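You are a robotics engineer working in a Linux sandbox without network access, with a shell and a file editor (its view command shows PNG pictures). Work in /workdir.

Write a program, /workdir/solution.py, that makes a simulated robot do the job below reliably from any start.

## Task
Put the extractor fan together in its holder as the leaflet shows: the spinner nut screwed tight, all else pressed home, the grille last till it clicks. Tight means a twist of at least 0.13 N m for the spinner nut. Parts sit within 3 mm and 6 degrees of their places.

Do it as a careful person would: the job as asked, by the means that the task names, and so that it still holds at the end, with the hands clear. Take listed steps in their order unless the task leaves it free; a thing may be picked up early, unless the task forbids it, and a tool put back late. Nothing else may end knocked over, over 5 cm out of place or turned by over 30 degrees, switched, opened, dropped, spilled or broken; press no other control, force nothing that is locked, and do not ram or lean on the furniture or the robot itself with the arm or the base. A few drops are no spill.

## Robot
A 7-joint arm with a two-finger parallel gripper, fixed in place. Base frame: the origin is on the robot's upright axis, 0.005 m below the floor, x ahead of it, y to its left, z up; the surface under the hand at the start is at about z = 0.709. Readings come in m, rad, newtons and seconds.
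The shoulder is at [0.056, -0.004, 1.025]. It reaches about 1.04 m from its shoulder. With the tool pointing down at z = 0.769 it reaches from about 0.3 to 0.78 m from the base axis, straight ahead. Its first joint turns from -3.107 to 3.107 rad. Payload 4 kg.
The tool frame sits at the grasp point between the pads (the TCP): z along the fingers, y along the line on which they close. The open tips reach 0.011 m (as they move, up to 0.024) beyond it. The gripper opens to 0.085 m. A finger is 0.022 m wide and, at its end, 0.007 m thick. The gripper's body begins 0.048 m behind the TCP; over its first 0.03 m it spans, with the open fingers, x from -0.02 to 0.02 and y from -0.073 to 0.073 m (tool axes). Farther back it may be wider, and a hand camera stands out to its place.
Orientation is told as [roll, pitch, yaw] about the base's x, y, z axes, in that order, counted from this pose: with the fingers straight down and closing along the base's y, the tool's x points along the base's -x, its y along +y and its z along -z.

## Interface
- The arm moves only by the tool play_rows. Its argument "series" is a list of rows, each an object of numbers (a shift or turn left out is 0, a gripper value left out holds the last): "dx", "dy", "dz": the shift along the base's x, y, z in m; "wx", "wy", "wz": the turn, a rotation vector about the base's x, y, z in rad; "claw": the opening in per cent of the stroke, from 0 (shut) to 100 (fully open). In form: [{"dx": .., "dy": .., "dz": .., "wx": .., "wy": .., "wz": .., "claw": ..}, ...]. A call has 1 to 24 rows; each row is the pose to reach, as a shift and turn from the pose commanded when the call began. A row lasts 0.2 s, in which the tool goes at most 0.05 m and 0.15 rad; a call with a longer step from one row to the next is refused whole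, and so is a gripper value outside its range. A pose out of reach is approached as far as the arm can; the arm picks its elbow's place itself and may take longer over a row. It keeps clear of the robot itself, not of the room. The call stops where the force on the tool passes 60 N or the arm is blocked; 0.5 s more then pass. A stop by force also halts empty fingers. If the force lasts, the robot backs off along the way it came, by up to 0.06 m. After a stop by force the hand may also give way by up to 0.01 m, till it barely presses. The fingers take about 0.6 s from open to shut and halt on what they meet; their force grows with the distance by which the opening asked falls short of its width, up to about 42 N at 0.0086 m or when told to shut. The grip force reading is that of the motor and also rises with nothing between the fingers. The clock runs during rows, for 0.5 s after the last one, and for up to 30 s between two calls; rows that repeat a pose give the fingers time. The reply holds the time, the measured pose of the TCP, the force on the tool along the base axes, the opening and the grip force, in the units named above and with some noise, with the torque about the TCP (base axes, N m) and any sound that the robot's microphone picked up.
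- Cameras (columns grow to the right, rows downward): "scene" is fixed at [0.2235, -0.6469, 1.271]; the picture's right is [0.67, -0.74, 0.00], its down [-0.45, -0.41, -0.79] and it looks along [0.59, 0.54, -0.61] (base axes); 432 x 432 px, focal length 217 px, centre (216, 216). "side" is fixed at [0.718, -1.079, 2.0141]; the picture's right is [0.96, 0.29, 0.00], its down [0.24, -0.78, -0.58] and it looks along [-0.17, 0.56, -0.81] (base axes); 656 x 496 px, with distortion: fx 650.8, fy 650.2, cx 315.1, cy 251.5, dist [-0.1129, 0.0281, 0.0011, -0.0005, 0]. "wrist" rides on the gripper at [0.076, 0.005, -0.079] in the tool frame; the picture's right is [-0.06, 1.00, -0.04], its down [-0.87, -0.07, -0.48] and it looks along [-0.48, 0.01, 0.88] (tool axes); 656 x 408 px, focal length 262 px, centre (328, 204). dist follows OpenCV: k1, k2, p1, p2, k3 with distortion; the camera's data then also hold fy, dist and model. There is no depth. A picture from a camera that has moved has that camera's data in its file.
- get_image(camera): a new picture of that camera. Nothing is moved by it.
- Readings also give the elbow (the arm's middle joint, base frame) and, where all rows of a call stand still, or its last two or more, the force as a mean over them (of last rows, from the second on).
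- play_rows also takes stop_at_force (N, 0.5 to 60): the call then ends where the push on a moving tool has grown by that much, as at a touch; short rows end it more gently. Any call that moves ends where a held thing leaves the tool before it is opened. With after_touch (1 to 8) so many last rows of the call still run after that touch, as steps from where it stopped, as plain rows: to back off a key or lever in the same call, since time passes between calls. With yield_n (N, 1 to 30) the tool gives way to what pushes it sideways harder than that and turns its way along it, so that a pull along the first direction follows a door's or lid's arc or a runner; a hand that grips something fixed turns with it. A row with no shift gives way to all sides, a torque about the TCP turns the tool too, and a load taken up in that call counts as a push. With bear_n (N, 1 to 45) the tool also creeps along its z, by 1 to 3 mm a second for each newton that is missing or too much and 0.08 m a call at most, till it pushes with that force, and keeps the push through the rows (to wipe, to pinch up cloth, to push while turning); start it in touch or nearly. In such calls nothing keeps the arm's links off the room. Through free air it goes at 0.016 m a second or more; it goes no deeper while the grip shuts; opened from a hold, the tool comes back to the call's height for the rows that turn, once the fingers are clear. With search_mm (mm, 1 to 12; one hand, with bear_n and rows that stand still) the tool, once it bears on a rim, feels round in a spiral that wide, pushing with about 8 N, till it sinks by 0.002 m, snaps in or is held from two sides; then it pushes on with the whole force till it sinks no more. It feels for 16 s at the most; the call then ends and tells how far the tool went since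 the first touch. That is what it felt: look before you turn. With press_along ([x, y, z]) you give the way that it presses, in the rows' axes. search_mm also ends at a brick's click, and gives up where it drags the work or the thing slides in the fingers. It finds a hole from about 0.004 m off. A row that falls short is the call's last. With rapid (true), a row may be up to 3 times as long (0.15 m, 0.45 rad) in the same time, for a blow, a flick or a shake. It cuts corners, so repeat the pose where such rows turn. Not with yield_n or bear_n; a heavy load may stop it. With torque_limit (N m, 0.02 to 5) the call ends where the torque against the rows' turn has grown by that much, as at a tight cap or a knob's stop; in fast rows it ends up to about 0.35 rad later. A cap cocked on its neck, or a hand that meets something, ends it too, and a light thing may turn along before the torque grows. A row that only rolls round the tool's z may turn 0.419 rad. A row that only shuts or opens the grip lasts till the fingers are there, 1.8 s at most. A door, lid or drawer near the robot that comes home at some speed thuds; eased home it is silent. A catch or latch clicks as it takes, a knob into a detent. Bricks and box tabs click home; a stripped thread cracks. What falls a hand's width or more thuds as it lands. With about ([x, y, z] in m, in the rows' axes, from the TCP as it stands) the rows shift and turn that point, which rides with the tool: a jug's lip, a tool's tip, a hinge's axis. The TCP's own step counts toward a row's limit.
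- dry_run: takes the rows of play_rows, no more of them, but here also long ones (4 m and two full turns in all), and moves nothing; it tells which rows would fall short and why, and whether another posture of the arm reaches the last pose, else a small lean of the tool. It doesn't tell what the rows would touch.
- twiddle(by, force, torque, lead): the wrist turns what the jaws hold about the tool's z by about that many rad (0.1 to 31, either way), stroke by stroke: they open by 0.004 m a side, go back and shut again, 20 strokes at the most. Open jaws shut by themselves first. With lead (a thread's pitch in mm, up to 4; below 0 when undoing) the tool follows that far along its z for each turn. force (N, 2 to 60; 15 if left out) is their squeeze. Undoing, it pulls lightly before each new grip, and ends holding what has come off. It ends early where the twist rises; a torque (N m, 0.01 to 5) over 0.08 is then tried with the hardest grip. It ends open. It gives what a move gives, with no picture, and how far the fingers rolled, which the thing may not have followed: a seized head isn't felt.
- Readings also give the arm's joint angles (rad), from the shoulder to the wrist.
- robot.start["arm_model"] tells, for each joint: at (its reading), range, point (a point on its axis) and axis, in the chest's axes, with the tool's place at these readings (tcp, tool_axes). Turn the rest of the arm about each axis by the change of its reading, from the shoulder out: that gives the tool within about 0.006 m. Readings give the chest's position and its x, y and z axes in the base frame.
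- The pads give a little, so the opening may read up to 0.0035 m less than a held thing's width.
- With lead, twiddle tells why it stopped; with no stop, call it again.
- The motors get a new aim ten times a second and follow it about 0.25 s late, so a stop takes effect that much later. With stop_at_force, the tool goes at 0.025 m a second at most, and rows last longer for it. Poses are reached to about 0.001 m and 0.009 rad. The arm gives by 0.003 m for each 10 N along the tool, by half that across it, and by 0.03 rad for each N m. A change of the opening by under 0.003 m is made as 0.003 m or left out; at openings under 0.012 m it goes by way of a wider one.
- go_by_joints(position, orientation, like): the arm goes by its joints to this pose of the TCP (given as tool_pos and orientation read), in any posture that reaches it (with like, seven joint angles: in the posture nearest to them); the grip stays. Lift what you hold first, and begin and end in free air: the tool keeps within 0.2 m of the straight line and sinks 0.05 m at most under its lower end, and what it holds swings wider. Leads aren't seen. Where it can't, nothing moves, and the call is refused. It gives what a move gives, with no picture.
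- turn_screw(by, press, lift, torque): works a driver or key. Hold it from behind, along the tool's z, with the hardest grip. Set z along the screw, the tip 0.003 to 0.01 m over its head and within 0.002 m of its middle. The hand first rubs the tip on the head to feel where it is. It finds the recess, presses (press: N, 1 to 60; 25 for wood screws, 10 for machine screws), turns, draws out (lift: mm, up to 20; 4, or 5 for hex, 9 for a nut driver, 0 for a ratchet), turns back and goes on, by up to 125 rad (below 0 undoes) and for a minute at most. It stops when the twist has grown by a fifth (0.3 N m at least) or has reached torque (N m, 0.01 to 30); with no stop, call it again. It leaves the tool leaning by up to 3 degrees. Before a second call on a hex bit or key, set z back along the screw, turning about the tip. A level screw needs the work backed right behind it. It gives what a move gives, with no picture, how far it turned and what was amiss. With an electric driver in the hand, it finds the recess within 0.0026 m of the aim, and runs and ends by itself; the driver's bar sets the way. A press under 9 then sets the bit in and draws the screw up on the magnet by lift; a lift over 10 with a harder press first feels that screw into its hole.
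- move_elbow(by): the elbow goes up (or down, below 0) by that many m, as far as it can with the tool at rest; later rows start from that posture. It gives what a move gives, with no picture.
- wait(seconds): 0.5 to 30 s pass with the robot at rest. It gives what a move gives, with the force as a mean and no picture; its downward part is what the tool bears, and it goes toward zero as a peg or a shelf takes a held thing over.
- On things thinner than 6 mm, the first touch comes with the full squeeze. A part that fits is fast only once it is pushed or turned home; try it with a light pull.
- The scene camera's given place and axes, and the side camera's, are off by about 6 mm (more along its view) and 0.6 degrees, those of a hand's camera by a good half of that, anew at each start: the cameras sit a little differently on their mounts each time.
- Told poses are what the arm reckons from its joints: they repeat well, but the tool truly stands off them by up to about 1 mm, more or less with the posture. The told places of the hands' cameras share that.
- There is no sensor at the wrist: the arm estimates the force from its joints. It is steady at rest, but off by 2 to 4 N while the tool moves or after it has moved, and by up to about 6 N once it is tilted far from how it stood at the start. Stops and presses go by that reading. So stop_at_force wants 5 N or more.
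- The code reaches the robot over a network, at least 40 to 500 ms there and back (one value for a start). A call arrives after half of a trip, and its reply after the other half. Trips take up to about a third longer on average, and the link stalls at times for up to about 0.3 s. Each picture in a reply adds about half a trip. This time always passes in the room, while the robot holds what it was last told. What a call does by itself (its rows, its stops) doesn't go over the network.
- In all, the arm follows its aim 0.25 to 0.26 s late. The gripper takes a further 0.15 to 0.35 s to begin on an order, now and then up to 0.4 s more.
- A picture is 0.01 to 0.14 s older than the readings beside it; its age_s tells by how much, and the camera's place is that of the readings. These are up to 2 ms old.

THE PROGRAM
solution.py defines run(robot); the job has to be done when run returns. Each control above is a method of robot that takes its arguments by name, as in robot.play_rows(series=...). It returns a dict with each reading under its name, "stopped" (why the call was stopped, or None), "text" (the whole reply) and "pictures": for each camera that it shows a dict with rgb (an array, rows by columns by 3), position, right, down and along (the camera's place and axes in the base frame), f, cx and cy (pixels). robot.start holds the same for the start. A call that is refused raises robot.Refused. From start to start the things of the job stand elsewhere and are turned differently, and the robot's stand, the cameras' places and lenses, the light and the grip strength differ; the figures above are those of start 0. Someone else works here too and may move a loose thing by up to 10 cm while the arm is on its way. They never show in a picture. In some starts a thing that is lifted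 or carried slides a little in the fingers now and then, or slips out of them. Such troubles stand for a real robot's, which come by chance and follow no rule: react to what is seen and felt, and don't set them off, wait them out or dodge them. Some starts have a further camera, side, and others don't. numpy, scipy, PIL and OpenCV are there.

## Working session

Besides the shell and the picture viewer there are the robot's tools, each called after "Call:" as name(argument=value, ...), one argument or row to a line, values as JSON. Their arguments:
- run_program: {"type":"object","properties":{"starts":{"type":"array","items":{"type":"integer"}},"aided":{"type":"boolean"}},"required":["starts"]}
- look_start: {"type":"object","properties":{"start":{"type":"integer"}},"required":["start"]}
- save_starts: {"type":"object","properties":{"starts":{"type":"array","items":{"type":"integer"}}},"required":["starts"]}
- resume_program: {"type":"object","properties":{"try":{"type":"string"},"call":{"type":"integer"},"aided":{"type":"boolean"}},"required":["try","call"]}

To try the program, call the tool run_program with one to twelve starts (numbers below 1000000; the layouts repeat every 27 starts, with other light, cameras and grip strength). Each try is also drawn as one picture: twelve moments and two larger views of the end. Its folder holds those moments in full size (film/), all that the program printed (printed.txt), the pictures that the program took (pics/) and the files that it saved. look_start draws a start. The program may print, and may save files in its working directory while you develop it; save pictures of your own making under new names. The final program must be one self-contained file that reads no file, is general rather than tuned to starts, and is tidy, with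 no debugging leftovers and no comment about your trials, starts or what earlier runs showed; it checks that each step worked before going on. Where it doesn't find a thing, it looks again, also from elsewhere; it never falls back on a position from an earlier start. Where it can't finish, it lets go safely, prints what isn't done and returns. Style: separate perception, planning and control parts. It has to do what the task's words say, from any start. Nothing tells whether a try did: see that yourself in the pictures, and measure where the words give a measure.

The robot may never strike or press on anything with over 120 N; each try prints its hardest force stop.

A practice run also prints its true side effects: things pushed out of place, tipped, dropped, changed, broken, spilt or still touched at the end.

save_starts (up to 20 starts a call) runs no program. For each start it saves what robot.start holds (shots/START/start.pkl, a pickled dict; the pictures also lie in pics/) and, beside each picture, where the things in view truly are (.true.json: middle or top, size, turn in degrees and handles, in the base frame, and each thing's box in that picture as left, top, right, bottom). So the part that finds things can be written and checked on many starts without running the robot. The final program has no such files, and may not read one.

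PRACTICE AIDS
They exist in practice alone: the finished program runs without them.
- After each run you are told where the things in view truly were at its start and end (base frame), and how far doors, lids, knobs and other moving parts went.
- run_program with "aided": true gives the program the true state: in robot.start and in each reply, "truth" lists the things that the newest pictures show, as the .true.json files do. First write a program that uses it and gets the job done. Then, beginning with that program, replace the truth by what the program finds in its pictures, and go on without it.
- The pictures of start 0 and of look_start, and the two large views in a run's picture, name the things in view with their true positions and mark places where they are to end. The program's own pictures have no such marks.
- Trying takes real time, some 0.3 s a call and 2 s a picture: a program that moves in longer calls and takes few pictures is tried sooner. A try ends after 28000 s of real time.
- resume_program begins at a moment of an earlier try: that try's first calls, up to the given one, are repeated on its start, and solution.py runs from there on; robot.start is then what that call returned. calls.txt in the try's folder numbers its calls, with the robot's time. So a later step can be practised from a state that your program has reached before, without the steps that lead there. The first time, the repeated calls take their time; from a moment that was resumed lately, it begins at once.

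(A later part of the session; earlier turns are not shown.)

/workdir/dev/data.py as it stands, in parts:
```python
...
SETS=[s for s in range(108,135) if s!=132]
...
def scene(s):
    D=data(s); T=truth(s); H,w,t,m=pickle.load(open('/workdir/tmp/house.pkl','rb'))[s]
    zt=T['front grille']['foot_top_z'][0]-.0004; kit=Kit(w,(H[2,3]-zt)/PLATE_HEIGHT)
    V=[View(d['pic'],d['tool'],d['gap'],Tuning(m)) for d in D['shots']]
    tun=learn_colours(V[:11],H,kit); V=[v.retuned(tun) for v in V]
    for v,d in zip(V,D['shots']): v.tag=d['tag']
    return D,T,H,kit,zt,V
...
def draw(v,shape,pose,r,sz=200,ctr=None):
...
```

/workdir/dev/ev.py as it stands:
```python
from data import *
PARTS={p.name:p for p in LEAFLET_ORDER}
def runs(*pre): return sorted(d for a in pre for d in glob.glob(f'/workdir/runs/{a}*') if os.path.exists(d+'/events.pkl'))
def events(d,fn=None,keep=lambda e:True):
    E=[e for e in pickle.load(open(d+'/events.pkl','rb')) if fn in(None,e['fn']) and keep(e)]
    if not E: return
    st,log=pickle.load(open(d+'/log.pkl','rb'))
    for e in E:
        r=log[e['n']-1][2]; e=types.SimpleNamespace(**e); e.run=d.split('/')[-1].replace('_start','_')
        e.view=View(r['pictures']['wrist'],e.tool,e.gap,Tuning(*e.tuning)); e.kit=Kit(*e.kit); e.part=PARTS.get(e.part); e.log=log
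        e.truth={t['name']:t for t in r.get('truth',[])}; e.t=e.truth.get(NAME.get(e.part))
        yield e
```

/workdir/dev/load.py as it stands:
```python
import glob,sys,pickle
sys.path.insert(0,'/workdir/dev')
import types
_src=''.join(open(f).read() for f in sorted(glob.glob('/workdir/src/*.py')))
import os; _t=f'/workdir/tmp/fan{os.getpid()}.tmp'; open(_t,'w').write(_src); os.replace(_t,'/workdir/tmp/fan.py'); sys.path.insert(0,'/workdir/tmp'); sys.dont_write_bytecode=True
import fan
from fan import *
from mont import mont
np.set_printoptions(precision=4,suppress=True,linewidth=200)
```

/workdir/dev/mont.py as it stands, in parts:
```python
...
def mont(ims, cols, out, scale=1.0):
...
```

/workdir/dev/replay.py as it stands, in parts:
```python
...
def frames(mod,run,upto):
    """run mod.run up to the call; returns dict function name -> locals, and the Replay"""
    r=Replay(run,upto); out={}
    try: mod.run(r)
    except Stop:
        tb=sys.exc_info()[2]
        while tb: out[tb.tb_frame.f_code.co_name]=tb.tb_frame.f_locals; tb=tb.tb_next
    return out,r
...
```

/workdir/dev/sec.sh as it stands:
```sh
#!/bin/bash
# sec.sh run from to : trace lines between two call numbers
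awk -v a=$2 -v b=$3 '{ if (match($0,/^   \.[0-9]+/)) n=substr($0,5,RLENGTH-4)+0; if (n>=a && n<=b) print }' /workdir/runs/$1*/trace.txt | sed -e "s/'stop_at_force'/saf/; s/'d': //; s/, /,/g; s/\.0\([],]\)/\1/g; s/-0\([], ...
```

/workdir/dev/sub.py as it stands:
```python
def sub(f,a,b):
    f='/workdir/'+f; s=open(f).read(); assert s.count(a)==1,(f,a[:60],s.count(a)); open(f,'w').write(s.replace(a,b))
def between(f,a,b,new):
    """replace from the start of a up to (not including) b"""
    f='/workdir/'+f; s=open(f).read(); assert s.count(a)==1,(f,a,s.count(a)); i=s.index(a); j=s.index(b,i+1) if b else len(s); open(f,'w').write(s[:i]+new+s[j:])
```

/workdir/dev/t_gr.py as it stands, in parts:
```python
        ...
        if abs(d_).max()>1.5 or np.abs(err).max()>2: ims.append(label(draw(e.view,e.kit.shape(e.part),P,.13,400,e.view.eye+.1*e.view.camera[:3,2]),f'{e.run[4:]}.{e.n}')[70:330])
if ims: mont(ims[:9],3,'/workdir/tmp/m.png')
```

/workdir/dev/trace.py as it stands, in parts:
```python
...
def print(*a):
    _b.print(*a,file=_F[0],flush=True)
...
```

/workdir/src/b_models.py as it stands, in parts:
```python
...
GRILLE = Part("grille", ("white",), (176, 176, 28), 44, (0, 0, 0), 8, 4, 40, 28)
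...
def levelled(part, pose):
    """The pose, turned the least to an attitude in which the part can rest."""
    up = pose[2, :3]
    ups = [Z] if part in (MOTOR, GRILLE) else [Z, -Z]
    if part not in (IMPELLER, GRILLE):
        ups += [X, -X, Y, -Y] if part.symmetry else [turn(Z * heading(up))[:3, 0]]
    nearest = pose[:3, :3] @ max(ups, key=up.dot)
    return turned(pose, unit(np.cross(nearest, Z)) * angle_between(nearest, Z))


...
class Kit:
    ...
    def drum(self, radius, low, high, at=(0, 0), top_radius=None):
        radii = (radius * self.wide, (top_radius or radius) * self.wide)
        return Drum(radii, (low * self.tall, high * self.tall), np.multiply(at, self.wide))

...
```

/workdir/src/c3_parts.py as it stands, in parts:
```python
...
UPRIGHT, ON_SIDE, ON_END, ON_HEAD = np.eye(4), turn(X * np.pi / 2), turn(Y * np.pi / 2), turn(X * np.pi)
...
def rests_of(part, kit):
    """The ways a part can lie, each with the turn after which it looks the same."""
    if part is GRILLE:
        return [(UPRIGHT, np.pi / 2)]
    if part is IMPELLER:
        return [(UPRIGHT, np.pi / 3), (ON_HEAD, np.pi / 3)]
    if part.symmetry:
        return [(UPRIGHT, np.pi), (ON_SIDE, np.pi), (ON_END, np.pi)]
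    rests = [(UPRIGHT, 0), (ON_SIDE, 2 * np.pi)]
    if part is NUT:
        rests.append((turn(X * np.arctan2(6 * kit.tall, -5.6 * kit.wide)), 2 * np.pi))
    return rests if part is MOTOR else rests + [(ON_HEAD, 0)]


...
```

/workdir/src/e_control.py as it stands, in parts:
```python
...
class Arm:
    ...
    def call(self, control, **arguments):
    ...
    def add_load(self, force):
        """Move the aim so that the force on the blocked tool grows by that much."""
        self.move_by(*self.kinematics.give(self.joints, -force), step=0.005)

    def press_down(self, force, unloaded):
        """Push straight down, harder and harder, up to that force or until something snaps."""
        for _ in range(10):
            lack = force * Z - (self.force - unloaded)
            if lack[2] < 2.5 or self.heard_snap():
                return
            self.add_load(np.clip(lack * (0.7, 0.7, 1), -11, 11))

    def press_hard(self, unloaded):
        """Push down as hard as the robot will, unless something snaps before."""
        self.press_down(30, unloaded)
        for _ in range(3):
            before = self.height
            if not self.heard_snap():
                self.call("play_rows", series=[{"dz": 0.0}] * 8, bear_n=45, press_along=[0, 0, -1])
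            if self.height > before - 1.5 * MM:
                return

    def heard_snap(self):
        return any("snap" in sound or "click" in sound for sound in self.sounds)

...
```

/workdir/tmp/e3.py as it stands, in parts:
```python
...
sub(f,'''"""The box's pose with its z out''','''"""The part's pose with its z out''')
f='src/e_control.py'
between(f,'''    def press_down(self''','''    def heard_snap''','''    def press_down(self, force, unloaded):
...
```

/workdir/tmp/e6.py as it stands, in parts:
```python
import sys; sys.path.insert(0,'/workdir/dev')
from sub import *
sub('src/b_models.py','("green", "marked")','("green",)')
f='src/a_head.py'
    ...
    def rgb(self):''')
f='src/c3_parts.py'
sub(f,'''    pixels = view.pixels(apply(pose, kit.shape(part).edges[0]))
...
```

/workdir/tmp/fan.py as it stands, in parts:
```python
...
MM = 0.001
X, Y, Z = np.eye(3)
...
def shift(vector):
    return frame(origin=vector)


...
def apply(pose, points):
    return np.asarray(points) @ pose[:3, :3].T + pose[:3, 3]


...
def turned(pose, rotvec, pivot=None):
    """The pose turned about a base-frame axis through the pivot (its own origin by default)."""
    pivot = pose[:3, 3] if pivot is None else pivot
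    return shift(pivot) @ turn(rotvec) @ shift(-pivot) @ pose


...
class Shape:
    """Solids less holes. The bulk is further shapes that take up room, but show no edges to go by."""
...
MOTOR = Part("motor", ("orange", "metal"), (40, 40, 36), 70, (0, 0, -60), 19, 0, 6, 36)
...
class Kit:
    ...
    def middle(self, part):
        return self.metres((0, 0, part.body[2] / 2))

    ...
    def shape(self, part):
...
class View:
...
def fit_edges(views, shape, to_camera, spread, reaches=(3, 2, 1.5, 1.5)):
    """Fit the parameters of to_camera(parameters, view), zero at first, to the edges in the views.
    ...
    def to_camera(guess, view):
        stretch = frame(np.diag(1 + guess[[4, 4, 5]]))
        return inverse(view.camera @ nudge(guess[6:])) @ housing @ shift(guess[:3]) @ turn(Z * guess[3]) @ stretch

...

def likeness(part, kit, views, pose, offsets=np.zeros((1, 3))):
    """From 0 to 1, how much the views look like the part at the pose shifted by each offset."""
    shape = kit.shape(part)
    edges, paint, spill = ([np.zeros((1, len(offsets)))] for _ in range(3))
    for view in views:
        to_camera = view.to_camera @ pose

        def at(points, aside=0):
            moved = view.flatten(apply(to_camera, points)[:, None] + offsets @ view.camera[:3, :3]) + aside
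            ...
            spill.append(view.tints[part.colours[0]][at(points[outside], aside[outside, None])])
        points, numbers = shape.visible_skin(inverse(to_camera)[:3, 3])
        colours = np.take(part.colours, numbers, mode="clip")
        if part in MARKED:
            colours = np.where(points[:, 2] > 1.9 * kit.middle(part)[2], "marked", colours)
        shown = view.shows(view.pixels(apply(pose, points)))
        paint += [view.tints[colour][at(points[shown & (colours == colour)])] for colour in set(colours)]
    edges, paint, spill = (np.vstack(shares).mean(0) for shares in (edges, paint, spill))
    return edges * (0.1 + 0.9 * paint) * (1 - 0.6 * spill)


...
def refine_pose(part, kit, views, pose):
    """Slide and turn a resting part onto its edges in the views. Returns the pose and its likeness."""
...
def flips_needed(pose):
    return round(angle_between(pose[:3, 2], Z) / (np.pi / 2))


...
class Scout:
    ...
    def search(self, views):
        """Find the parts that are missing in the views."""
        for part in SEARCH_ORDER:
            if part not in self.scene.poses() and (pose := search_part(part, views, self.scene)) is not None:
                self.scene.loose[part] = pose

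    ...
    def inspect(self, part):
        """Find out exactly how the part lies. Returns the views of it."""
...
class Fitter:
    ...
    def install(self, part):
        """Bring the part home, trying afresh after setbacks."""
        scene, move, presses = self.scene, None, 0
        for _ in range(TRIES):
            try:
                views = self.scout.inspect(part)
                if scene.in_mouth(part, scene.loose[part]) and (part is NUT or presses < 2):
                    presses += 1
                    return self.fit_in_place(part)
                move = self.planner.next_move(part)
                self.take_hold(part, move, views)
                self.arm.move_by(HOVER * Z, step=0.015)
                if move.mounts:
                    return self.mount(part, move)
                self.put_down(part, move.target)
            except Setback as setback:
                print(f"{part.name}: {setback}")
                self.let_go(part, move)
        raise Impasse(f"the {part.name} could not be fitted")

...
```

Call:
run_program(
  starts=[143,144,145,146,147,148,149,150,151],
  aided=true,
)

```text
start 143: the program ran to its end; ended at 891 s after 392 calls; force stops 0; side effects: none; picture: runs/024_start143/film.png
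truly, at the start (base frame, m): capacitor middle [0.606, -0.206, 0.672], turned 135.0 degrees; humidity sensor middle [0.509, 0.155, 0.672], turned -170.0 degrees; fan motor middle [0.548, -0.22, 0.68], turned 99.0 degrees; impeller middle [0.686, -0.369, 0.673], turned -170.0 degrees; timer module middle [0.599, -0.365, 0.669], turned 168.0 degrees; terminal block middle [0.532, -0.358, 0.669], turned -60.0 degrees; front grille middle [0.64, 0.248, 0.682], turned -44.0 degrees; fan housing middle [0.666, -0.086, 0.696], turned -91.0 degrees
truly, at the end (base frame, m): capacitor middle [0.725, -0.087, 0.732], turned 89.0 degrees; humidity sensor middle [0.606, -0.085, 0.732], turned 159.0 degrees; fan motor middle [0.666, -0.086, 0.699], turned -147.0 degrees; impeller middle [0.666, -0.086, 0.712], turned -156.0 degrees; timer module middle [0.665, -0.146, 0.732], turned -92.0 degrees; terminal block middle [0.667, -0.026, 0.732], turned -92.0 degrees; front grille middle [0.666, -0.086, 0.743], turned -91.0 degrees; fan housing middle [0.666, -0.086, 0.696], turned -91.0 degrees; leaflet middle [0.906, -0.117, 0.776], turned -77.0 degrees

start 144: the program ran to its end; ended at 1289 s after 399 calls; force stops 0; side effects: none; picture: runs/024_start144/film.png
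truly, at the start (base frame, m): capacitor middle [0.376, -0.141, 0.742], turned 145.0 degrees; humidity sensor middle [0.484, -0.422, 0.742], turned 13.0 degrees; fan motor middle [0.352, -0.309, 0.753], turned 145.0 degrees; impeller middle [0.572, -0.416, 0.743], turned -115.0 degrees; spinner nut middle [0.371, 0.144, 0.74], turned 166.0 degrees; timer module middle [0.41, 0.114, 0.74], turned 172.0 degrees; terminal block middle [0.36, -0.4, 0.741], turned 64.0 degrees; front grille middle [0.578, 0.101, 0.753], turned -102.0 degrees; fan housing middle [0.557, -0.174, 0.768], turned -94.0 degrees
truly, at the end (base frame, m): capacitor middle [0.376, -0.141, 0.742], turned 145.0 degrees; humidity sensor middle [0.484, -0.422, 0.742], turned 13.0 degrees; fan motor middle [0.386, -0.322, 0.766], turned -125.0 degrees; impeller middle [0.572, -0.416, 0.743], turned -115.0 degrees; spinner nut middle [0.371, 0.144, 0.74], turned 166.0 degrees; timer module middle [0.41, 0.114, 0.74], turned 172.0 degrees; terminal block middle [0.36, -0.4, 0.741], turned 64.0 degrees; front grille middle [0.578, 0.101, 0.753], turned -102.0 degrees; leaflet middle [0.822, -0.197, 0.854], turned -101.0 degrees; fan housing middle [0.557, -0.174, 0.768], turned -94.0 degrees

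start 145: the program ran to its end; ended at 830 s after 356 calls; force stops 0; side effects: none; picture: runs/024_start145/film.png
truly, at the start (base frame, m): capacitor middle [0.52, 0.331, 0.8], turned 85.0 degrees; humidity sensor middle [0.412, 0.126, 0.8], turned -51.0 degrees; fan motor middle [0.464, 0.384, 0.81], turned 133.0 degrees; impeller middle [0.568, -0.012, 0.802], turned 10.0 degrees; spinner nut middle [0.627, -0.266, 0.798], turned 117.0 degrees; timer module middle [0.719, -0.126, 0.797], turned 32.0 degrees; terminal block middle [0.404, 0.308, 0.797], turned 68.0 degrees; front grille middle [0.518, 0.601, 0.812], turned -125.0 degrees; fan housing middle [0.598, 0.178, 0.829], turned -88.0 degrees
truly, at the end (base frame, m): capacitor middle [0.669, 0.181, 0.872], turned 92.0 degrees; humidity sensor middle [0.527, 0.175, 0.872], turned -48.0 degrees; fan motor middle [0.598, 0.178, 0.832], turned -138.0 degrees; impeller middle [0.598, 0.178, 0.848], turned 29.0 degrees; timer module middle [0.601, 0.107, 0.874], turned -88.0 degrees; terminal block middle [0.595, 0.249, 0.871], turned 92.0 degrees; front grille middle [0.598, 0.178, 0.884], turned -178.0 degrees; fan housing middle [0.598, 0.178, 0.829], turned -88.0 degrees; leaflet middle [0.935, 0.179, 0.93], turned -82.0 degrees

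start 146: the program ran to its end; ended at 807 s after 329 calls; force stops 0; side effects: none; picture: runs/024_start146/film.png
truly, at the start (base frame, m): capacitor middle [0.204, -0.841, 0.668], turned 31.0 degrees; humidity sensor middle [0.771, -0.095, 0.668], turned -4.0 degrees; fan motor middle [0.159, -0.49, 0.68], turned 59.0 degrees; impeller middle [0.284, -0.313, 0.67], turned 158.0 degrees; spinner nut middle [0.631, -0.062, 0.666], turned -74.0 degrees; timer module middle [0.209, -0.636, 0.668], turned 45.0 degrees; terminal block middle [0.325, -0.544, 0.667], turned -108.0 degrees; front grille middle [0.602, -0.21, 0.679], turned -118.0 degrees
truly, at the end (base frame, m): capacitor middle [0.498, -0.514, 0.73], turned -135.0 degrees; humidity sensor middle [0.394, -0.413, 0.73], turned -48.0 degrees; fan motor middle [0.446, -0.464, 0.696], turned 132.0 degrees; impeller middle [0.446, -0.464, 0.71], turned 154.0 degrees; spinner nut middle [0.446, -0.464, 0.73], turned 120.0 degrees; timer module middle [0.395, -0.516, 0.73], turned 45.0 degrees; terminal block middle [0.497, -0.412, 0.729], turned -135.0 degrees; front grille middle [0.446, -0.464, 0.74], turned -135.0 degrees; fan housing middle [0.446, -0.464, 0.693], turned -135.0 degrees; leaflet middle [0.685, -0.621, 0.794], turned -128.0 degrees

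start 147: the program ran to its end; ended at 1131 s after 437 calls; force stops 0; side effects: none; picture: runs/024_start147/film.png
truly, at the start (base frame, m): capacitor middle [0.473, -0.285, 0.838], turned -21.0 degrees; humidity sensor middle [0.119, -0.635, 0.838], turned -24.0 degrees; fan motor middle [0.274, -0.548, 0.848], turned 97.0 degrees; impeller middle [0.159, -0.829, 0.84], turned -104.0 degrees; spinner nut middle [0.346, -0.393, 0.836], turned 112.0 degrees; timer module middle [0.103, -0.69, 0.835], turned 66.0 degrees; terminal block middle [0.525, -0.208, 0.835], turned 161.0 degrees; front grille middle [0.653, -0.306, 0.85], turned 60.0 degrees
truly, at the end (base frame, m): capacitor middle [0.489, -0.564, 0.908], turned 47.0 degrees; humidity sensor middle [0.383, -0.464, 0.908], turned -7.0 degrees; fan motor middle [0.436, -0.514, 0.869], turned 55.0 degrees; impeller middle [0.436, -0.514, 0.885], turned 12.0 degrees; spinner nut middle [0.436, -0.514, 0.909], turned 113.0 degrees; timer module middle [0.386, -0.567, 0.908], turned -133.0 degrees; terminal block middle [0.486, -0.461, 0.907], turned 47.0 degrees; front grille middle [0.436, -0.514, 0.92], turned 47.0 degrees; fan housing middle [0.436, -0.514, 0.866], turned -133.0 degrees; leaflet middle [0.614, -0.743, 0.974], turned -128.0 degrees

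start 148: the program ran to its end; ended at 832 s after 367 calls; force stops 0; side effects: none; picture: runs/024_start148/film.png
truly, at the start (base frame, m): capacitor middle [0.258, -0.552, 0.723], turned 85.0 degrees; humidity sensor middle [0.435, -0.156, 0.723], turned 117.0 degrees; fan motor middle [0.053, -0.629, 0.73], turned 171.0 degrees; impeller middle [0.199, -0.664, 0.724], turned 147.0 degrees; spinner nut middle [0.306, -0.358, 0.721], turned -78.0 degrees; timer module middle [0.327, -0.608, 0.719], turned 20.0 degrees; terminal block middle [0.514, -0.198, 0.719], turned -103.0 degrees; front grille middle [0.555, -0.329, 0.734], turned 38.0 degrees; fan housing middle [0.41, -0.465, 0.749], turned -135.0 degrees
truly, at the end (base frame, m): capacitor middle [0.453, -0.508, 0.789], turned 45.0 degrees; humidity sensor middle [0.365, -0.422, 0.789], turned 71.0 degrees; fan motor middle [0.409, -0.465, 0.752], turned 60.0 degrees; impeller middle [0.409, -0.465, 0.768], turned 160.0 degrees; spinner nut middle [0.409, -0.465, 0.79], turned -125.0 degrees; timer module middle [0.366, -0.509, 0.789], turned 45.0 degrees; terminal block middle [0.452, -0.421, 0.789], turned -135.0 degrees; front grille middle [0.409, -0.465, 0.801], turned 45.0 degrees; fan housing middle [0.409, -0.465, 0.749], turned -135.0 degrees; leaflet middle [0.618, -0.651, 0.834], turned -124.0 degrees

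start 149: the program ran to its end; ended at 977 s after 380 calls; force stops 0; side effects: none; picture: runs/024_start149/film.png
truly, at the start (base frame, m): capacitor middle [0.374, 0.138, 0.774], turned -43.0 degrees; humidity sensor middle [0.497, -0.466, 0.774], turned -115.0 degrees; fan motor middle [0.525, -0.37, 0.786], turned -179.0 degrees; impeller middle [0.381, -0.229, 0.776], turned 173.0 degrees; spinner nut middle [0.347, 0.014, 0.773], turned 59.0 degrees; timer module middle [0.576, -0.455, 0.772], turned 134.0 degrees; terminal block middle [0.443, -0.617, 0.773], turned 63.0 degrees; front grille middle [0.559, 0.08, 0.786], turned 158.0 degrees; fan housing middle [0.547, -0.173, 0.801], turned -95.0 degrees
truly, at the end (base frame, m): capacitor middle [0.621, -0.18, 0.84], turned -95.0 degrees; humidity sensor middle [0.471, -0.167, 0.84], turned -90.0 degrees; fan motor middle [0.546, -0.174, 0.804], turned 152.0 degrees; impeller middle [0.546, -0.174, 0.819], turned 175.0 degrees; spinner nut middle [0.546, -0.174, 0.841], turned 95.0 degrees; timer module middle [0.54, -0.249, 0.84], turned -95.0 degrees; terminal block middle [0.552, -0.099, 0.839], turned 85.0 degrees; front grille middle [0.546, -0.174, 0.851], turned 85.0 degrees; fan housing middle [0.546, -0.174, 0.801], turned -95.0 degrees; leaflet middle [0.885, -0.271, 0.91], turned -91.0 degrees

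start 150: the program ran to its end; ended at 776 s after 348 calls; force stops 0; side effects: none; picture: runs/024_start150/film.png
truly, at the start (base frame, m): capacitor middle [0.216, -0.576, 0.737], turned 8.0 degrees; humidity sensor middle [0.3, -0.285, 0.737], turned -172.0 degrees; fan motor middle [0.129, -0.592, 0.743], turned -92.0 degrees; impeller middle [0.166, -0.378, 0.738], turned -160.0 degrees; spinner nut middle [0.119, -0.746, 0.735], turned 127.0 degrees; timer module middle [0.099, -0.468, 0.732], turned -120.0 degrees; terminal block middle [0.512, -0.108, 0.732], turned -83.0 degrees; front grille middle [0.639, -0.369, 0.749], turned -44.0 degrees; fan housing middle [0.325, -0.464, 0.766], turned -139.0 degrees; leaflet middle [0.45, -0.661, 0.862], turned -132.0 degrees
truly, at the end (base frame, m): capacitor middle [0.365, -0.511, 0.81], turned 41.0 degrees; humidity sensor middle [0.285, -0.419, 0.81], turned 169.0 degrees; fan motor middle [0.325, -0.465, 0.769], turned -146.0 degrees; impeller middle [0.325, -0.465, 0.786], turned -143.0 degrees; spinner nut middle [0.325, -0.465, 0.811], turned 77.0 degrees; timer module middle [0.279, -0.505, 0.81], turned -139.0 degrees; terminal block middle [0.372, -0.425, 0.809], turned 41.0 degrees; front grille middle [0.325, -0.465, 0.823], turned -49.0 degrees; fan housing middle [0.325, -0.465, 0.766], turned -139.0 degrees; leaflet middle [0.45, -0.661, 0.862], turned -132.0 degrees

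start 151: the program ran to its end; ended at 1007 s after 399 calls; force stops 0; side effects: none; picture: runs/024_start151/film.png
truly, at the start (base frame, m): capacitor middle [0.169, -0.551, 0.778], turned 99.0 degrees; humidity sensor middle [0.265, -0.319, 0.778], turned -105.0 degrees; fan motor middle [0.117, -0.514, 0.786], turned -103.0 degrees; impeller middle [0.087, -0.713, 0.78], turned -111.0 degrees; spinner nut middle [0.638, -0.25, 0.776], turned 131.0 degrees; timer module middle [0.255, -0.59, 0.774], turned -29.0 degrees; terminal block middle [0.305, -0.247, 0.774], turned -88.0 degrees; front grille middle [0.497, -0.276, 0.79], turned 133.0 degrees; fan housing middle [0.37, -0.456, 0.806], turned -130.0 degrees
truly, at the end (base frame, m): capacitor middle [0.419, -0.497, 0.849], turned 50.0 degrees; humidity sensor middle [0.32, -0.413, 0.849], turned -115.0 degrees; fan motor middle [0.37, -0.455, 0.809], turned 18.0 degrees; impeller middle [0.37, -0.455, 0.825], turned -76.0 degrees; spinner nut middle [0.37, -0.455, 0.849], turned -46.0 degrees; timer module middle [0.328, -0.504, 0.849], turned -130.0 degrees; terminal block middle [0.411, -0.406, 0.848], turned -130.0 degrees; front grille middle [0.37, -0.455, 0.861], turned 140.0 degrees; fan housing middle [0.37, -0.455, 0.806], turned -130.0 degrees; leaflet middle [0.499, -0.736, 0.913], turned -132.0 degrees
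```

```bash
cd /workdir && N=9 python3 dev/rep.py 024; grep -n "==" runs/024_start145/trace.txt
```

```text
024_start143 OK  t891 n392 cpu 45 mem 305 mot:rM! imp:M! spi:MtttP tim:rrM! ter:rrM! cap:rMP hum:MP gri:M!
024_start144 BAD t1289 n399 cpu 601 mem 538 mot:rrM
    .73 motor: it moved while being looked at,or does not lie flat
    .84 FALLEN motor None (true,[160,-160,-30],180)
    .109 motor: there is no way to take it
    .120 FALLEN motor ([-12,27,9],55,s0.35,askew) (true,[160,-160,-30],180)
    .124 motor: the fingers shut to 0 mm instead of 44.4 mm
    .135 FALLEN motor None (true,[160,-160,-30],180)
    .153 motor: it moved while being looked at,or does not lie flat
    .164 FALLEN motor None (true,[160,-160,-30],180)
    .188 motor: there is no way to take it
024_start145 OK  t830 n356 cpu 54 mem 300 mot:rM! imp:M! spi:MtttP tim:rM! ter:rM! cap:MP hum:MP gri:rM!
024_start146 OK  t807 n329 cpu 47 mem 283 mot:rM! imp:M! spi:MtttP tim:M! ter:rM! cap:rMP hum:MP gri:M!
024_start147 OK  t1131 n437 cpu 70 mem 342 mot:rrrM! imp:rM! spi:MttttP tim:rrM! ter:rM! cap:MP hum:MP gri:Ms!
    .64 motor: it is no longer where it was
    .77 FALLEN motor ([231,-83,-49],90,s0.48,table) (true,[231,-83,-49],90)
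    .90 refused
024_start148 OK  t832 n367 cpu 46 mem 308 mot:rM! imp:M! spi:MtttP tim:rrM! ter:rMs! cap:MP hum:MP gri:M!
024_start149 OK  t977 n380 cpu 61 mem 375 mot:rrM! imp:M! spi:MtttP tim:rrM! ter:rM! cap:MP hum:MP gri:M!
    .43 motor: it is no longer where it was
    .54 FALLEN motor ([192,-78,-43],90,s0.60,table) (true,[193,-78,-44],90)
    .175 timer module: it left the fingers
    .187 FALLEN timer module ([243,16,-57],90,s0.61,table) (true,[243,16,-58],90)
024_start150 OK  t776 n348 cpu 42 mem 287 mot:rM! imp:M! spi:rMtttP tim:rM! ter:rM! cap:MP hum:MP gri:M!
024_start151 OK  t1007 n399 cpu 61 mem 346 mot:rMM! imp:M! spi:MtttP tim:rrM! ter:rrM! cap:MP hum:MP gri:M!
    .48 motor: it left the fingers
    .59 FALLEN motor ([241,-153,-33],0,s0.53,table) (true,[241,-154,-33],0)
    .70 motor: it left the fingers
    .81 FALLEN motor ([242,-153,-33],0,s0.55,table) (true,[242,-153,-33],0)
37:== motor call 35 cpu 22
92:== impeller call 82 cpu 28
134:== spinner nut call 118 cpu 34
170:== timer module call 147 cpu 36
221:== terminal block call 186 cpu 39
276:== capacitor call 229 cpu 42
324:== humidity sensor call 270 cpu 45
373:== grille call 310 cpu 46
```

```bash
cd /workdir && dev/sec.sh 024_start145 168 186 | cut -c1-170; dev/sec.sh 024_start144 35 74 | cut -c1-150; grep SCENE runs/024_start144/trace.txt
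```

```text
.168 play {[0,0,55]} t515 [633.5,-114.8,865.1] [0,1.09,2.84] F [-1,-2,-3] g71.5 
.169 play {[0,0,0]} t516 [634,-114.9,865.5] [0,1.09,2.84] F [-1,-2,-4] g85.3 
.170 go_b  t522 [597,-101.7,939.5] [0,0.4,2.88] F [1,0,-2] g85.3 
.171 pic ([0.649,-0.12,0.8],163,0)
.172 go_b  t527 [664.4,-119.6,915] [0,-0.2,2.88] F [0,2,0] g85.3 
.173 pic ([0.649,-0.12,0.8],163,0)
MARK [(0,[]),(0,[0.029]),(1,[0.283,0.189]),(-1,[])]
MARK [(0,[]),(0,[0.029]),(1,[0.283,0.189]),(-1,[])]
PLAN [649.8,-120.2,800.7] flips 0 mount pitch 0.0 w [17.3,35.3]
.174 play {[0,0,0]} t530 [664.3,-119.5,915.9] [0,-0.2,2.88] F [0,2,-1] g35.2 
.175 go_b  t535 [649.7,-120.3,878.4] [0,0,1.28] F [1,0,1] g35.2 
.176 pic ([0.649,-0.12,0.8],163,0)
.177 play {saf: 10,[0,0.3,-54.9]} t538 [649.7,-120,823.7] [0,0,1.28] F [-1,2,0] g35.2 
.178 play {[0,0,0]} t540 [649.7,-120,823.8] [0,0,1.28] F [0,2,-1] g17.3 
.179 pic ([0.649,-0.12,0.8],163,0,'inhand',[0,1,24])
HELD d [-0.3,0,0] [0,0,0] l0.59
.180 play {[0,0,55]} t542 [649.4,-120,879] [0,0,1.28] F [0,1,-2] g17.3 
.181 go_b  t547 [600.7,105.9,937.4] [0,0,-3.1] F [2,0,-1] g17.3 
.182 pic ([0.6,0.106,0.914],-88,0,'inhand',[-1,0,23])
HELD d [0,0,-0.4] [0,0,0] l0.59
HOUSE d [0.2,1] -0.25
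.183 play {[-0.1,1.2,-30.9]} t549 [600.4,107.3,905.9] [0,0,-3.1] F [0,0,0] g17.3 
HOME [600.6,107.1,894.8] mouth 7.7
.184 play {saf: 7,[0,0,-12.1]} t551 [600.3,107.3,896.7] [0,0,-3.1] F [0,1,-2] g17.3 row 7: F heard: snap
.185 play {[0,0,0]} t552 [600.2,107.5,898.3] [0,0,-3.1] F [0,2,0] g24.8 
.186 play {[0,0,35.5]} t554 [600.3,107,933.6] [0,0,-3.1] F [0,1,-2] g24.8 
== terminal block call 186 cpu 39
.35 play {saf: 6,[0,0,-48]} t77 [469.4,353.6,755] [0,0,-2.43] F [-1,0,2] g0.0 row 15: F
.36 play {[0.9,0.5,105.8]} t79 [471.1,354.1,860.7] [-0.01,0,-2.44] F [0,0,0] g0.0 
SCENE [557,-173.4,796.5] -94.1 [1.111,1.002] zt 731.2 mount [-0.8,2.7,-2.9] missing []
== motor call 36 cpu 18
.37 play {[0,0,0]} t95 [471.2,354.2,860.7] [-0.01,0,-2.44] F [0,0,0] g84.7 
.38 go_b  t100 [336.6,-290.4,892] [0,0.3,2.36] F [1,1,0] g84.7 
.39 pic ([0.352,-0.309,0.753],145,90)
.40 go_b  t107 [355.1,-320.7,863] [0,-0.2,0.26] F [1,0,0] g84.7 
.41 pic ([0.352,-0.309,0.753],145,90)
PLAN [379.3,-328.3,753.4] flips 1 ('to',[386,-322],0) pitch 28.0 w [44.4,62.4]
.42 play {[0,0,0]} t110 [355.2,-320.7,862.2] [0,-0.2,0.26] F [1,1,1] g62.9 
.43 go_b  t116 [370.9,-322.3,821.8] [0,-0.48,2.53] F [-1,-2,0] g62.9 
.44 pic ([0.352,-0.309,0.753],145,90)
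.45 play {saf: 10,[0,-0.2,-55]} t119 [370.9,-322.5,766.2] [0,-0.48,2.53] F [0,0,1] g62.9 
.46 play {[0,0,0]} t121 [371,-322.6,766.5] [0,-0.48,2.53] F [0,0,1] g44.5 
.47 play {[0,0,55]} t123 [371.1,-322.1,821.9] [0,-0.48,2.53] F [0,-1,-2] g44.5 
.48 go_b  t133 [378.7,-332.4,811.6] [0,1.09,-2.18] F [6,0,2] g44.5 
.49 pic ([0.386,-0.322,0.787],-125,180,'inhand',[-16,0,23])
HELD d [-2.5,0,1.2] [0,-0.1,0] l0.37
.50 play {[-0.2,0.1,-22.5]} t134 [378.5,-332.4,789.9] [0,1.1,-2.18] F [6,-1,5] g44.5 
.51 play {saf: 8,[0,0,-22]} t136 [377.6,-332.9,790] [0,1.1,-2.18] F [5,-2,4] g44.5 row 3: F
.52 play {[0,0,0]} t137 [378.7,-331.9,790.1] [0,1.1,-2.18] F [5,-2,4] g58.8 
.53 play {[0,0,55]} t138 [377.9,-332,844.5] [0,1.09,-2.18] F [6,-2,2] g58.8 
.54 play {[0,0,0]} t140 [378.6,-332,845.3] [0,1.1,-2.18] F [5,-1,1] g84.7 
.55 go_b  t142 [386.5,-378.7,887.3] [0,0.4,-1.57] F [0,-1,1] g84.7 
.56 pic ([0.386,-0.322,0.766],-125,180)
.57 go_b  t148 [482.1,266.9,1011.7] [0,0.3,-0.26] F [-1,-1,0] g84.7 
.58 pic ([0.386,-0.322,0.766],-125,180)
.59 go_b  t150 [487.1,24.9,1006.6] [0,0.4,-0.52] F [1,0,0] g84.7 
.60 pic ([0.386,-0.322,0.766],-125,180)
.61 go_b  t153 [434.8,-193.7,1011.7] [0,0.3,-1.04] F [0,0,0] g84.7 
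.62 pic ([0.386,-0.322,0.766],-125,180)
.63 go_b  t156 [384.4,-413.6,1011.3] [0,0.3,-2.1] F [0,0,1] g84.7 
.64 pic ([0.386,-0.322,0.766],-125,180)
.65 go_b  t159 [323.2,-602.6,1006.3] [0,0.4,-3.14] F [2,0,1] g84.7 
.66 pic ([0.386,-0.322,0.766],-125,180)
.67 go_b  t173 [657.6,-386.4,887] [0,0.4,-2.62] F [1,0,1] g84.7 
.68 pic ([0.386,-0.322,0.766],-125,180)
.69 go_b  t180 [719.4,-419.7,907] [0.06,0.62,-2.71] F [2,1,0] g84.7 
.70 go_b  t181 [765.8,-461.2,856.9] [0,0.8,-2.87] F [4,-1,3] g84.7 
.71 pic ([0.386,-0.322,0.766],-125,180)
MOVED motor s0.12
.72 go_b  t185 [760.4,-459.3,851.7] [0,0.8,-2.88] F [5,-1,1] g84.7 
.73 pic ([0.386,-0.322,0.766],-125,180)
MOVED motor s0.12
motor: it moved while being looked at,or does not lie flat
.74 play {[0,0,0]} t188 [760.4,-459.3,851.9] [0,0.8,-2.88] F [4,-1,1] g84.7 
SCENE [557.0, -173.4, 796.5] -94.1 [1.111, 1.002] zt 731.2 mount [-0.8, 2.7, -2.9] missing []
```

```bash
cd /workdir/dev && export OMP_NUM_THREADS=1 OPENBLAS_NUM_THREADS=1 && cat > /tmp/t.py <<'E'
import sys; sys.path.insert(0,'/workdir/dev')
from ev import *
import replay, inspect
L,r=replay.frames(fan,'024_start144',44); l=L['take_hold']; V=[*l['views'],l['view']]; pose=l['pose']; kit=l['self'].kit
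other=turned(pose,Z*np.pi,apply(pose,kit.middle(MOTOR))); other,_=refine_pose(MOTOR,kit,V,other)
src=inspect.getsource(fan.likeness).replace("return edges *","return edges,paint,spill,edges *"); g=dict(vars(fan)); exec(src,g)
for P in pose,other:
    print([np.round(g['likeness'](MOTOR,kit,[v],P),2).ravel() for v in V])
mont([draw(v,kit.shape(MOTOR),P,.07,330,apply(pose,kit.middle(MOTOR))) for P in (pose,other) for v in V],3,'/workdir/tmp/m.png')
E
python3 /tmp/t.py; cat > t_rel.py <<'E'
import sys,re,glob
for d in sorted(sum([glob.glob(f'/workdir/runs/{a}*') for a in sys.argv[1:]],[])):
    out=[];Z=None
    for l in open(d+'/trace.txt'):
        if l.startswith('=='): p=l.split()[1][:3]
        if l.startswith(' HOME') and 'mouth' in l: home=float(re.findall(r'([\d.]+)\]',l)[0]); Z=[]
        elif Z is not None and (m:=re.search(r' t\d+ \[.*?, ([\d.]+)\] \[.*?\] F \[.*?, ([-\d.]+)\] g([\d.]+)',l)):
            Z.append([float(x) for x in m.groups()])
            if len(Z)>1 and Z[-1][2]>Z[-2][2]+3:
                lo=min(z[0] for z in Z[:-1]); out.append('%s %+.1f^%.1f F%d %+.1f'%(p,lo-home,Z[-2][0]-lo,Z[-2][1]-Z[-1][1],Z[-1][0]-Z[-2][0])); Z=None
    print(d[-3:],' | '.join(out))
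E
python3 t_rel.py 023 024
```

```text
[array([0.49, 0.97, 0.  , 0.48]), array([0.48, 0.97, 0.  , 0.47]), array([0.48, 0.97, 0.  , 0.46])]
[array([0.57, 0.97, 0.  , 0.56]), array([0.51, 0.96, 0.  , 0.49]), array([0.57, 0.92, 0.  , 0.53])]
135 mot -0.3^0.0 F5 +0.1 | imp -0.2^0.0 F4 +0.0 | tim -1.0^0.0 F4 -1.1 | ter +0.2^0.0 F4 +0.0 | cap -0.5^0.0 F2 -0.3 | hum +0.3^0.0 F3 -1.4 | gri +0.6^0.0 F1 +0.0
136 mot -0.5^0.0 F2 +0.0 | imp +0.4^0.0 F5 -0.1 | tim -0.4^0.0 F5 +0.0 | ter +1.4^0.0 F4 -2.0 | cap +1.1^0.0 F8 -0.1 | hum +0.3^0.1 F4 -1.2 | gri -70.5^0.0 F1 +0.0 | gri +0.7^0.0 F2 -0.1
137 mot -0.5^0.0 F0 -0.3 | imp +0.4^0.0 F3 -1.9 | tim -0.6^0.0 F5 -0.3 | ter -0.2^0.0 F7 -0.2 | cap -0.3^0.0 F6 -0.4 | hum -0.8^0.0 F4 +0.0 | gri +1.4^0.1 F3 -0.1
138 mot +0.4^0.0 F4 +0.1 | imp -0.1^0.0 F3 -1.8 | tim +0.0^0.0 F3 -1.2 | ter +0.5^0.0 F4 +0.0 | cap -1.3^0.2 F5 -0.2 | hum -0.3^0.0 F3 -0.1 | gri +1.6^0.0 F3 +0.0
139 mot +0.5^0.0 F1 +0.1 | imp +0.3^0.0 F4 +0.0 | tim -0.8^0.0 F0 +0.0 | ter -0.3^0.0 F6 +0.0 | cap -0.5^0.1 F5 -0.1 | hum +0.3^0.0 F5 +0.0 | gri +1.1^0.0 F-1 +0.0
140 mot -0.3^0.0 F4 +0.1 | imp +0.6^0.1 F4 -0.1 | tim -1.0^0.0 F5 -0.1 | ter -0.2^0.1 F4 +0.0 | cap -1.6^0.1 F2 -2.1 | hum -0.3^0.0 F6 +0.0 | gri +1.6^0.0 F3 +0.0
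141 mot -1.5^0.0 F3 -0.1 | imp +0.7^0.0 F6 +0.0
142 mot -0.1^0.0 F2 +0.0 | imp +0.5^0.0 F7 -0.1 | tim -0.2^0.0 F5 +0.0 | ter +0.4^0.0 F5 -0.1 | cap -1.4^0.0 F6 +0.0 | hum +0.1^0.1 F5 +0.0 | gri +13.3^0.4 F2 -0.2 | gri +1.1^0.0 F0 -1.2
143 mot -1.4^0.0 F4 -0.1 | imp -0.3^0.0 F6 -0.1 | tim +0.0^0.0 F3 -1.0 | ter -0.1^0.0 F3 -0.9 | cap -0.9^0.0 F6 +0.0 | hum -2.3^0.0 F5 -0.1 | gri +1.3^0.0 F5 +0.0
144 
145 mot -0.5^0.0 F3 +0.1 | imp +0.2^0.0 F1 -1.7 | tim +1.9^0.0 F-2 +1.6 | ter +0.7^0.0 F4 -1.2 | cap -0.2^0.0 F7 -0.1 | hum -0.2^0.1 F1 +0.0 | gri +1.9^0.0 F-2 +0.5
146 mot +0.5^0.0 F5 +0.2 | imp -1.0^0.0 F4 -0.1 | tim -0.1^0.0 F3 -2.8 | ter -0.8^0.0 F5 +0.0 | cap -3.9^0.1 F4 +0.4 | hum -1.6^0.0 F6 +0.0 | gri -2.0^0.0 F-1 -1.5
147 mot -1.0^0.0 F2 +0.0 | imp -0.7^0.0 F4 +0.0 | tim -1.0^0.0 F1 -0.9 | ter -0.1^0.0 F5 +0.1 | cap -3.4^0.1 F1 -1.1 | hum +0.0^0.0 F5 +0.0 | gri +0.1^0.0 F4 -2.2
148 mot -0.4^0.0 F3 +0.0 | imp +0.5^0.0 F3 -0.6 | tim -0.5^0.0 F4 +0.0 | ter +1.3^0.0 F4 +0.0 | cap +0.4^0.0 F5 -0.1 | hum +0.3^0.0 F4 -2.2 | gri +1.7^0.0 F2 -1.4
149 mot +0.4^0.0 F3 +0.0 | imp +1.1^0.0 F1 -1.3 | tim +0.2^0.0 F5 +0.0 | ter +0.0^0.0 F2 -2.4 | cap -0.4^0.1 F2 +0.5 | hum -1.5^0.0 F4 +0.0 | gri +0.8^0.4 F0 -0.2
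150 mot -0.2^0.0 F3 +0.0 | imp -0.2^0.0 F6 -0.1 | tim -0.5^0.1 F4 +0.0 | ter +0.0^0.0 F4 +0.0 | cap +0.8^0.0 F4 +0.0 | hum -0.2^0.0 F6 -0.1 | gri +1.4^0.0 F-3 +0.5
151 mot +3.7^0.0 F-2 +0.0 | imp -0.4^0.0 F6 +0.0 | tim -1.0^0.0 F1 -2.0 | ter +0.7^0.0 F4 +0.0 | cap -1.3^0.1 F6 +0.0 | hum +0.4^0.0 F5 -0.1 | gri +1.9^0.0 F-1 +0.2
```

View /workdir/tmp/m.png

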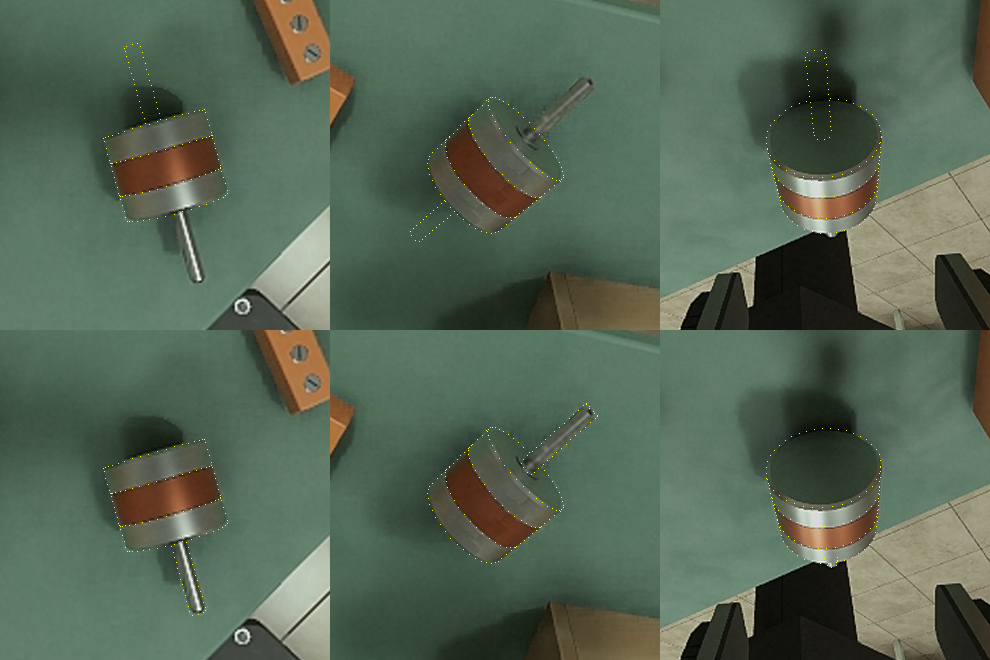

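```bash
cd /workdir && export OMP_NUM_THREADS=1 OPENBLAS_NUM_THREADS=1 && for d in runs/02[34]*; do echo -n "$(grep -m1 SCENE $d/trace.txt | sed 's/.*\] [-0-9.]* \[\([0-9.]*\), [0-9.]*\] zt.*/\1/'):$(grep -m1 -A1 ' HOME' $d/trace.txt | grep -o ' g[0-9.]*') "; done; echo; cat > /tmp/e.py <<'E'
import sys; sys.path.insert(0,'/workdir/dev')
from sub import *
f='src/c3_parts.py'
sub(f,'''    rests = [(UPRIGHT, 0), (ON_SIDE, 2 * np.pi)]
''','''    rests = [(UPRIGHT, 0), (ON_HEAD, 0), (ON_SIDE, np.pi), (ON_SIDE @ ON_HEAD, np.pi)]
''')
sub(f,'return rests if part is MOTOR else rests + [(ON_HEAD, 0)]','return rests')
sub('src/b_models.py','ups = [Z] if part in (MOTOR, GRILLE) else [Z, -Z]','ups = [Z] if part is GRILLE else [Z, -Z]')
f='src/e_control.py'
between(f,'    def press_down(','    def heard_snap','''    def press_down(self, force, unloaded):
        """Push straight down, harder and harder, up to that force."""
        for _ in range(10):
            lack = force * Z - (self.force - unloaded)
            if lack[2] < 2.5:
                return
            self.add_load(np.clip(lack * (0.7, 0.7, 1), -11, 11))

    def press_hard(self, unloaded):
        """Push down firmly, and then, until something has snapped, as hard as the robot will."""
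        self.press_down(30, unloaded)
        for _ in range(3):
            before = self.height
            if not self.heard_snap():
                self.call("play_rows", series=[{"dz": 0.0}] * 8, bear_n=45, press_along=[0, 0, -1])
            if self.height > before - 1.5 * MM:
                return

''')
E
python3 /tmp/e.py; cd dev; cat > /tmp/t.py <<'E'
import sys; sys.path.insert(0,'/workdir/dev')
from data import *
S=pickle.load(open('/workdir/tmp/scenes.pkl','rb')); R=[]
for s in SETS:
    pose=S[s]['loose']['motor']
    if flips_needed(pose)!=1: continue
    D,T,H,kit,zt,V=scene(s); vs=[v for v in V if v.tag=='fan motor'][:2]; row=[]
    for r in (3,2.7,2.4):
        sh=Shape([kit.drum(20, 11, 25), kit.drum(20, 0, 11), kit.drum(20, 25, 36), kit.drum(r, 36, 70)])
        k=types.SimpleNamespace(shape=lambda p:sh,middle=kit.middle)
        a=refine_pose(MOTOR,k,vs,pose); b=refine_pose(MOTOR,k,vs,turned(pose,Z*np.pi,apply(pose,kit.middle(MOTOR)))); row.append(a[1]-b[1])
        shaft=Shape(sh.solids[3:],bulk=[Shape(sh.solids[:3])])
        row+=[fit_edges(vs,shaft,lambda g,v:v.to_camera@P@shift(g),[.5*MM]*3,(1.5,))[1] for P in (a[0],b[0])]
    R.append(row)
R=np.array(R); print(len(R)); print(R.min(0).round(2),np.median(R,0).round(2),R.max(0).round(2),sep='\n')
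E
python3 /tmp/t.py
```

```text
1.018: g6.1 0.992: g6.1 1.111: g6.8 1.053: g6.1 1.086: g6.3 1.076: g6.5 0.908: g5.3 0.923: g5.2 0.906: g5.1 1.111: 1.08: g6.5 1.096: g6.4 1.1: g6.2 0.931: g5.6 1.139: g6.6 0.927: g5.6 0.969: g5.5 
25
[0.02 0.42 0.06 0.02 0.41 0.06 0.02 0.37 0.05]
[0.07 0.6  0.13 0.08 0.68 0.13 0.08 0.74 0.13]
[0.11 0.83 0.21 0.11 0.84 0.2  0.14 0.94 0.21]
```

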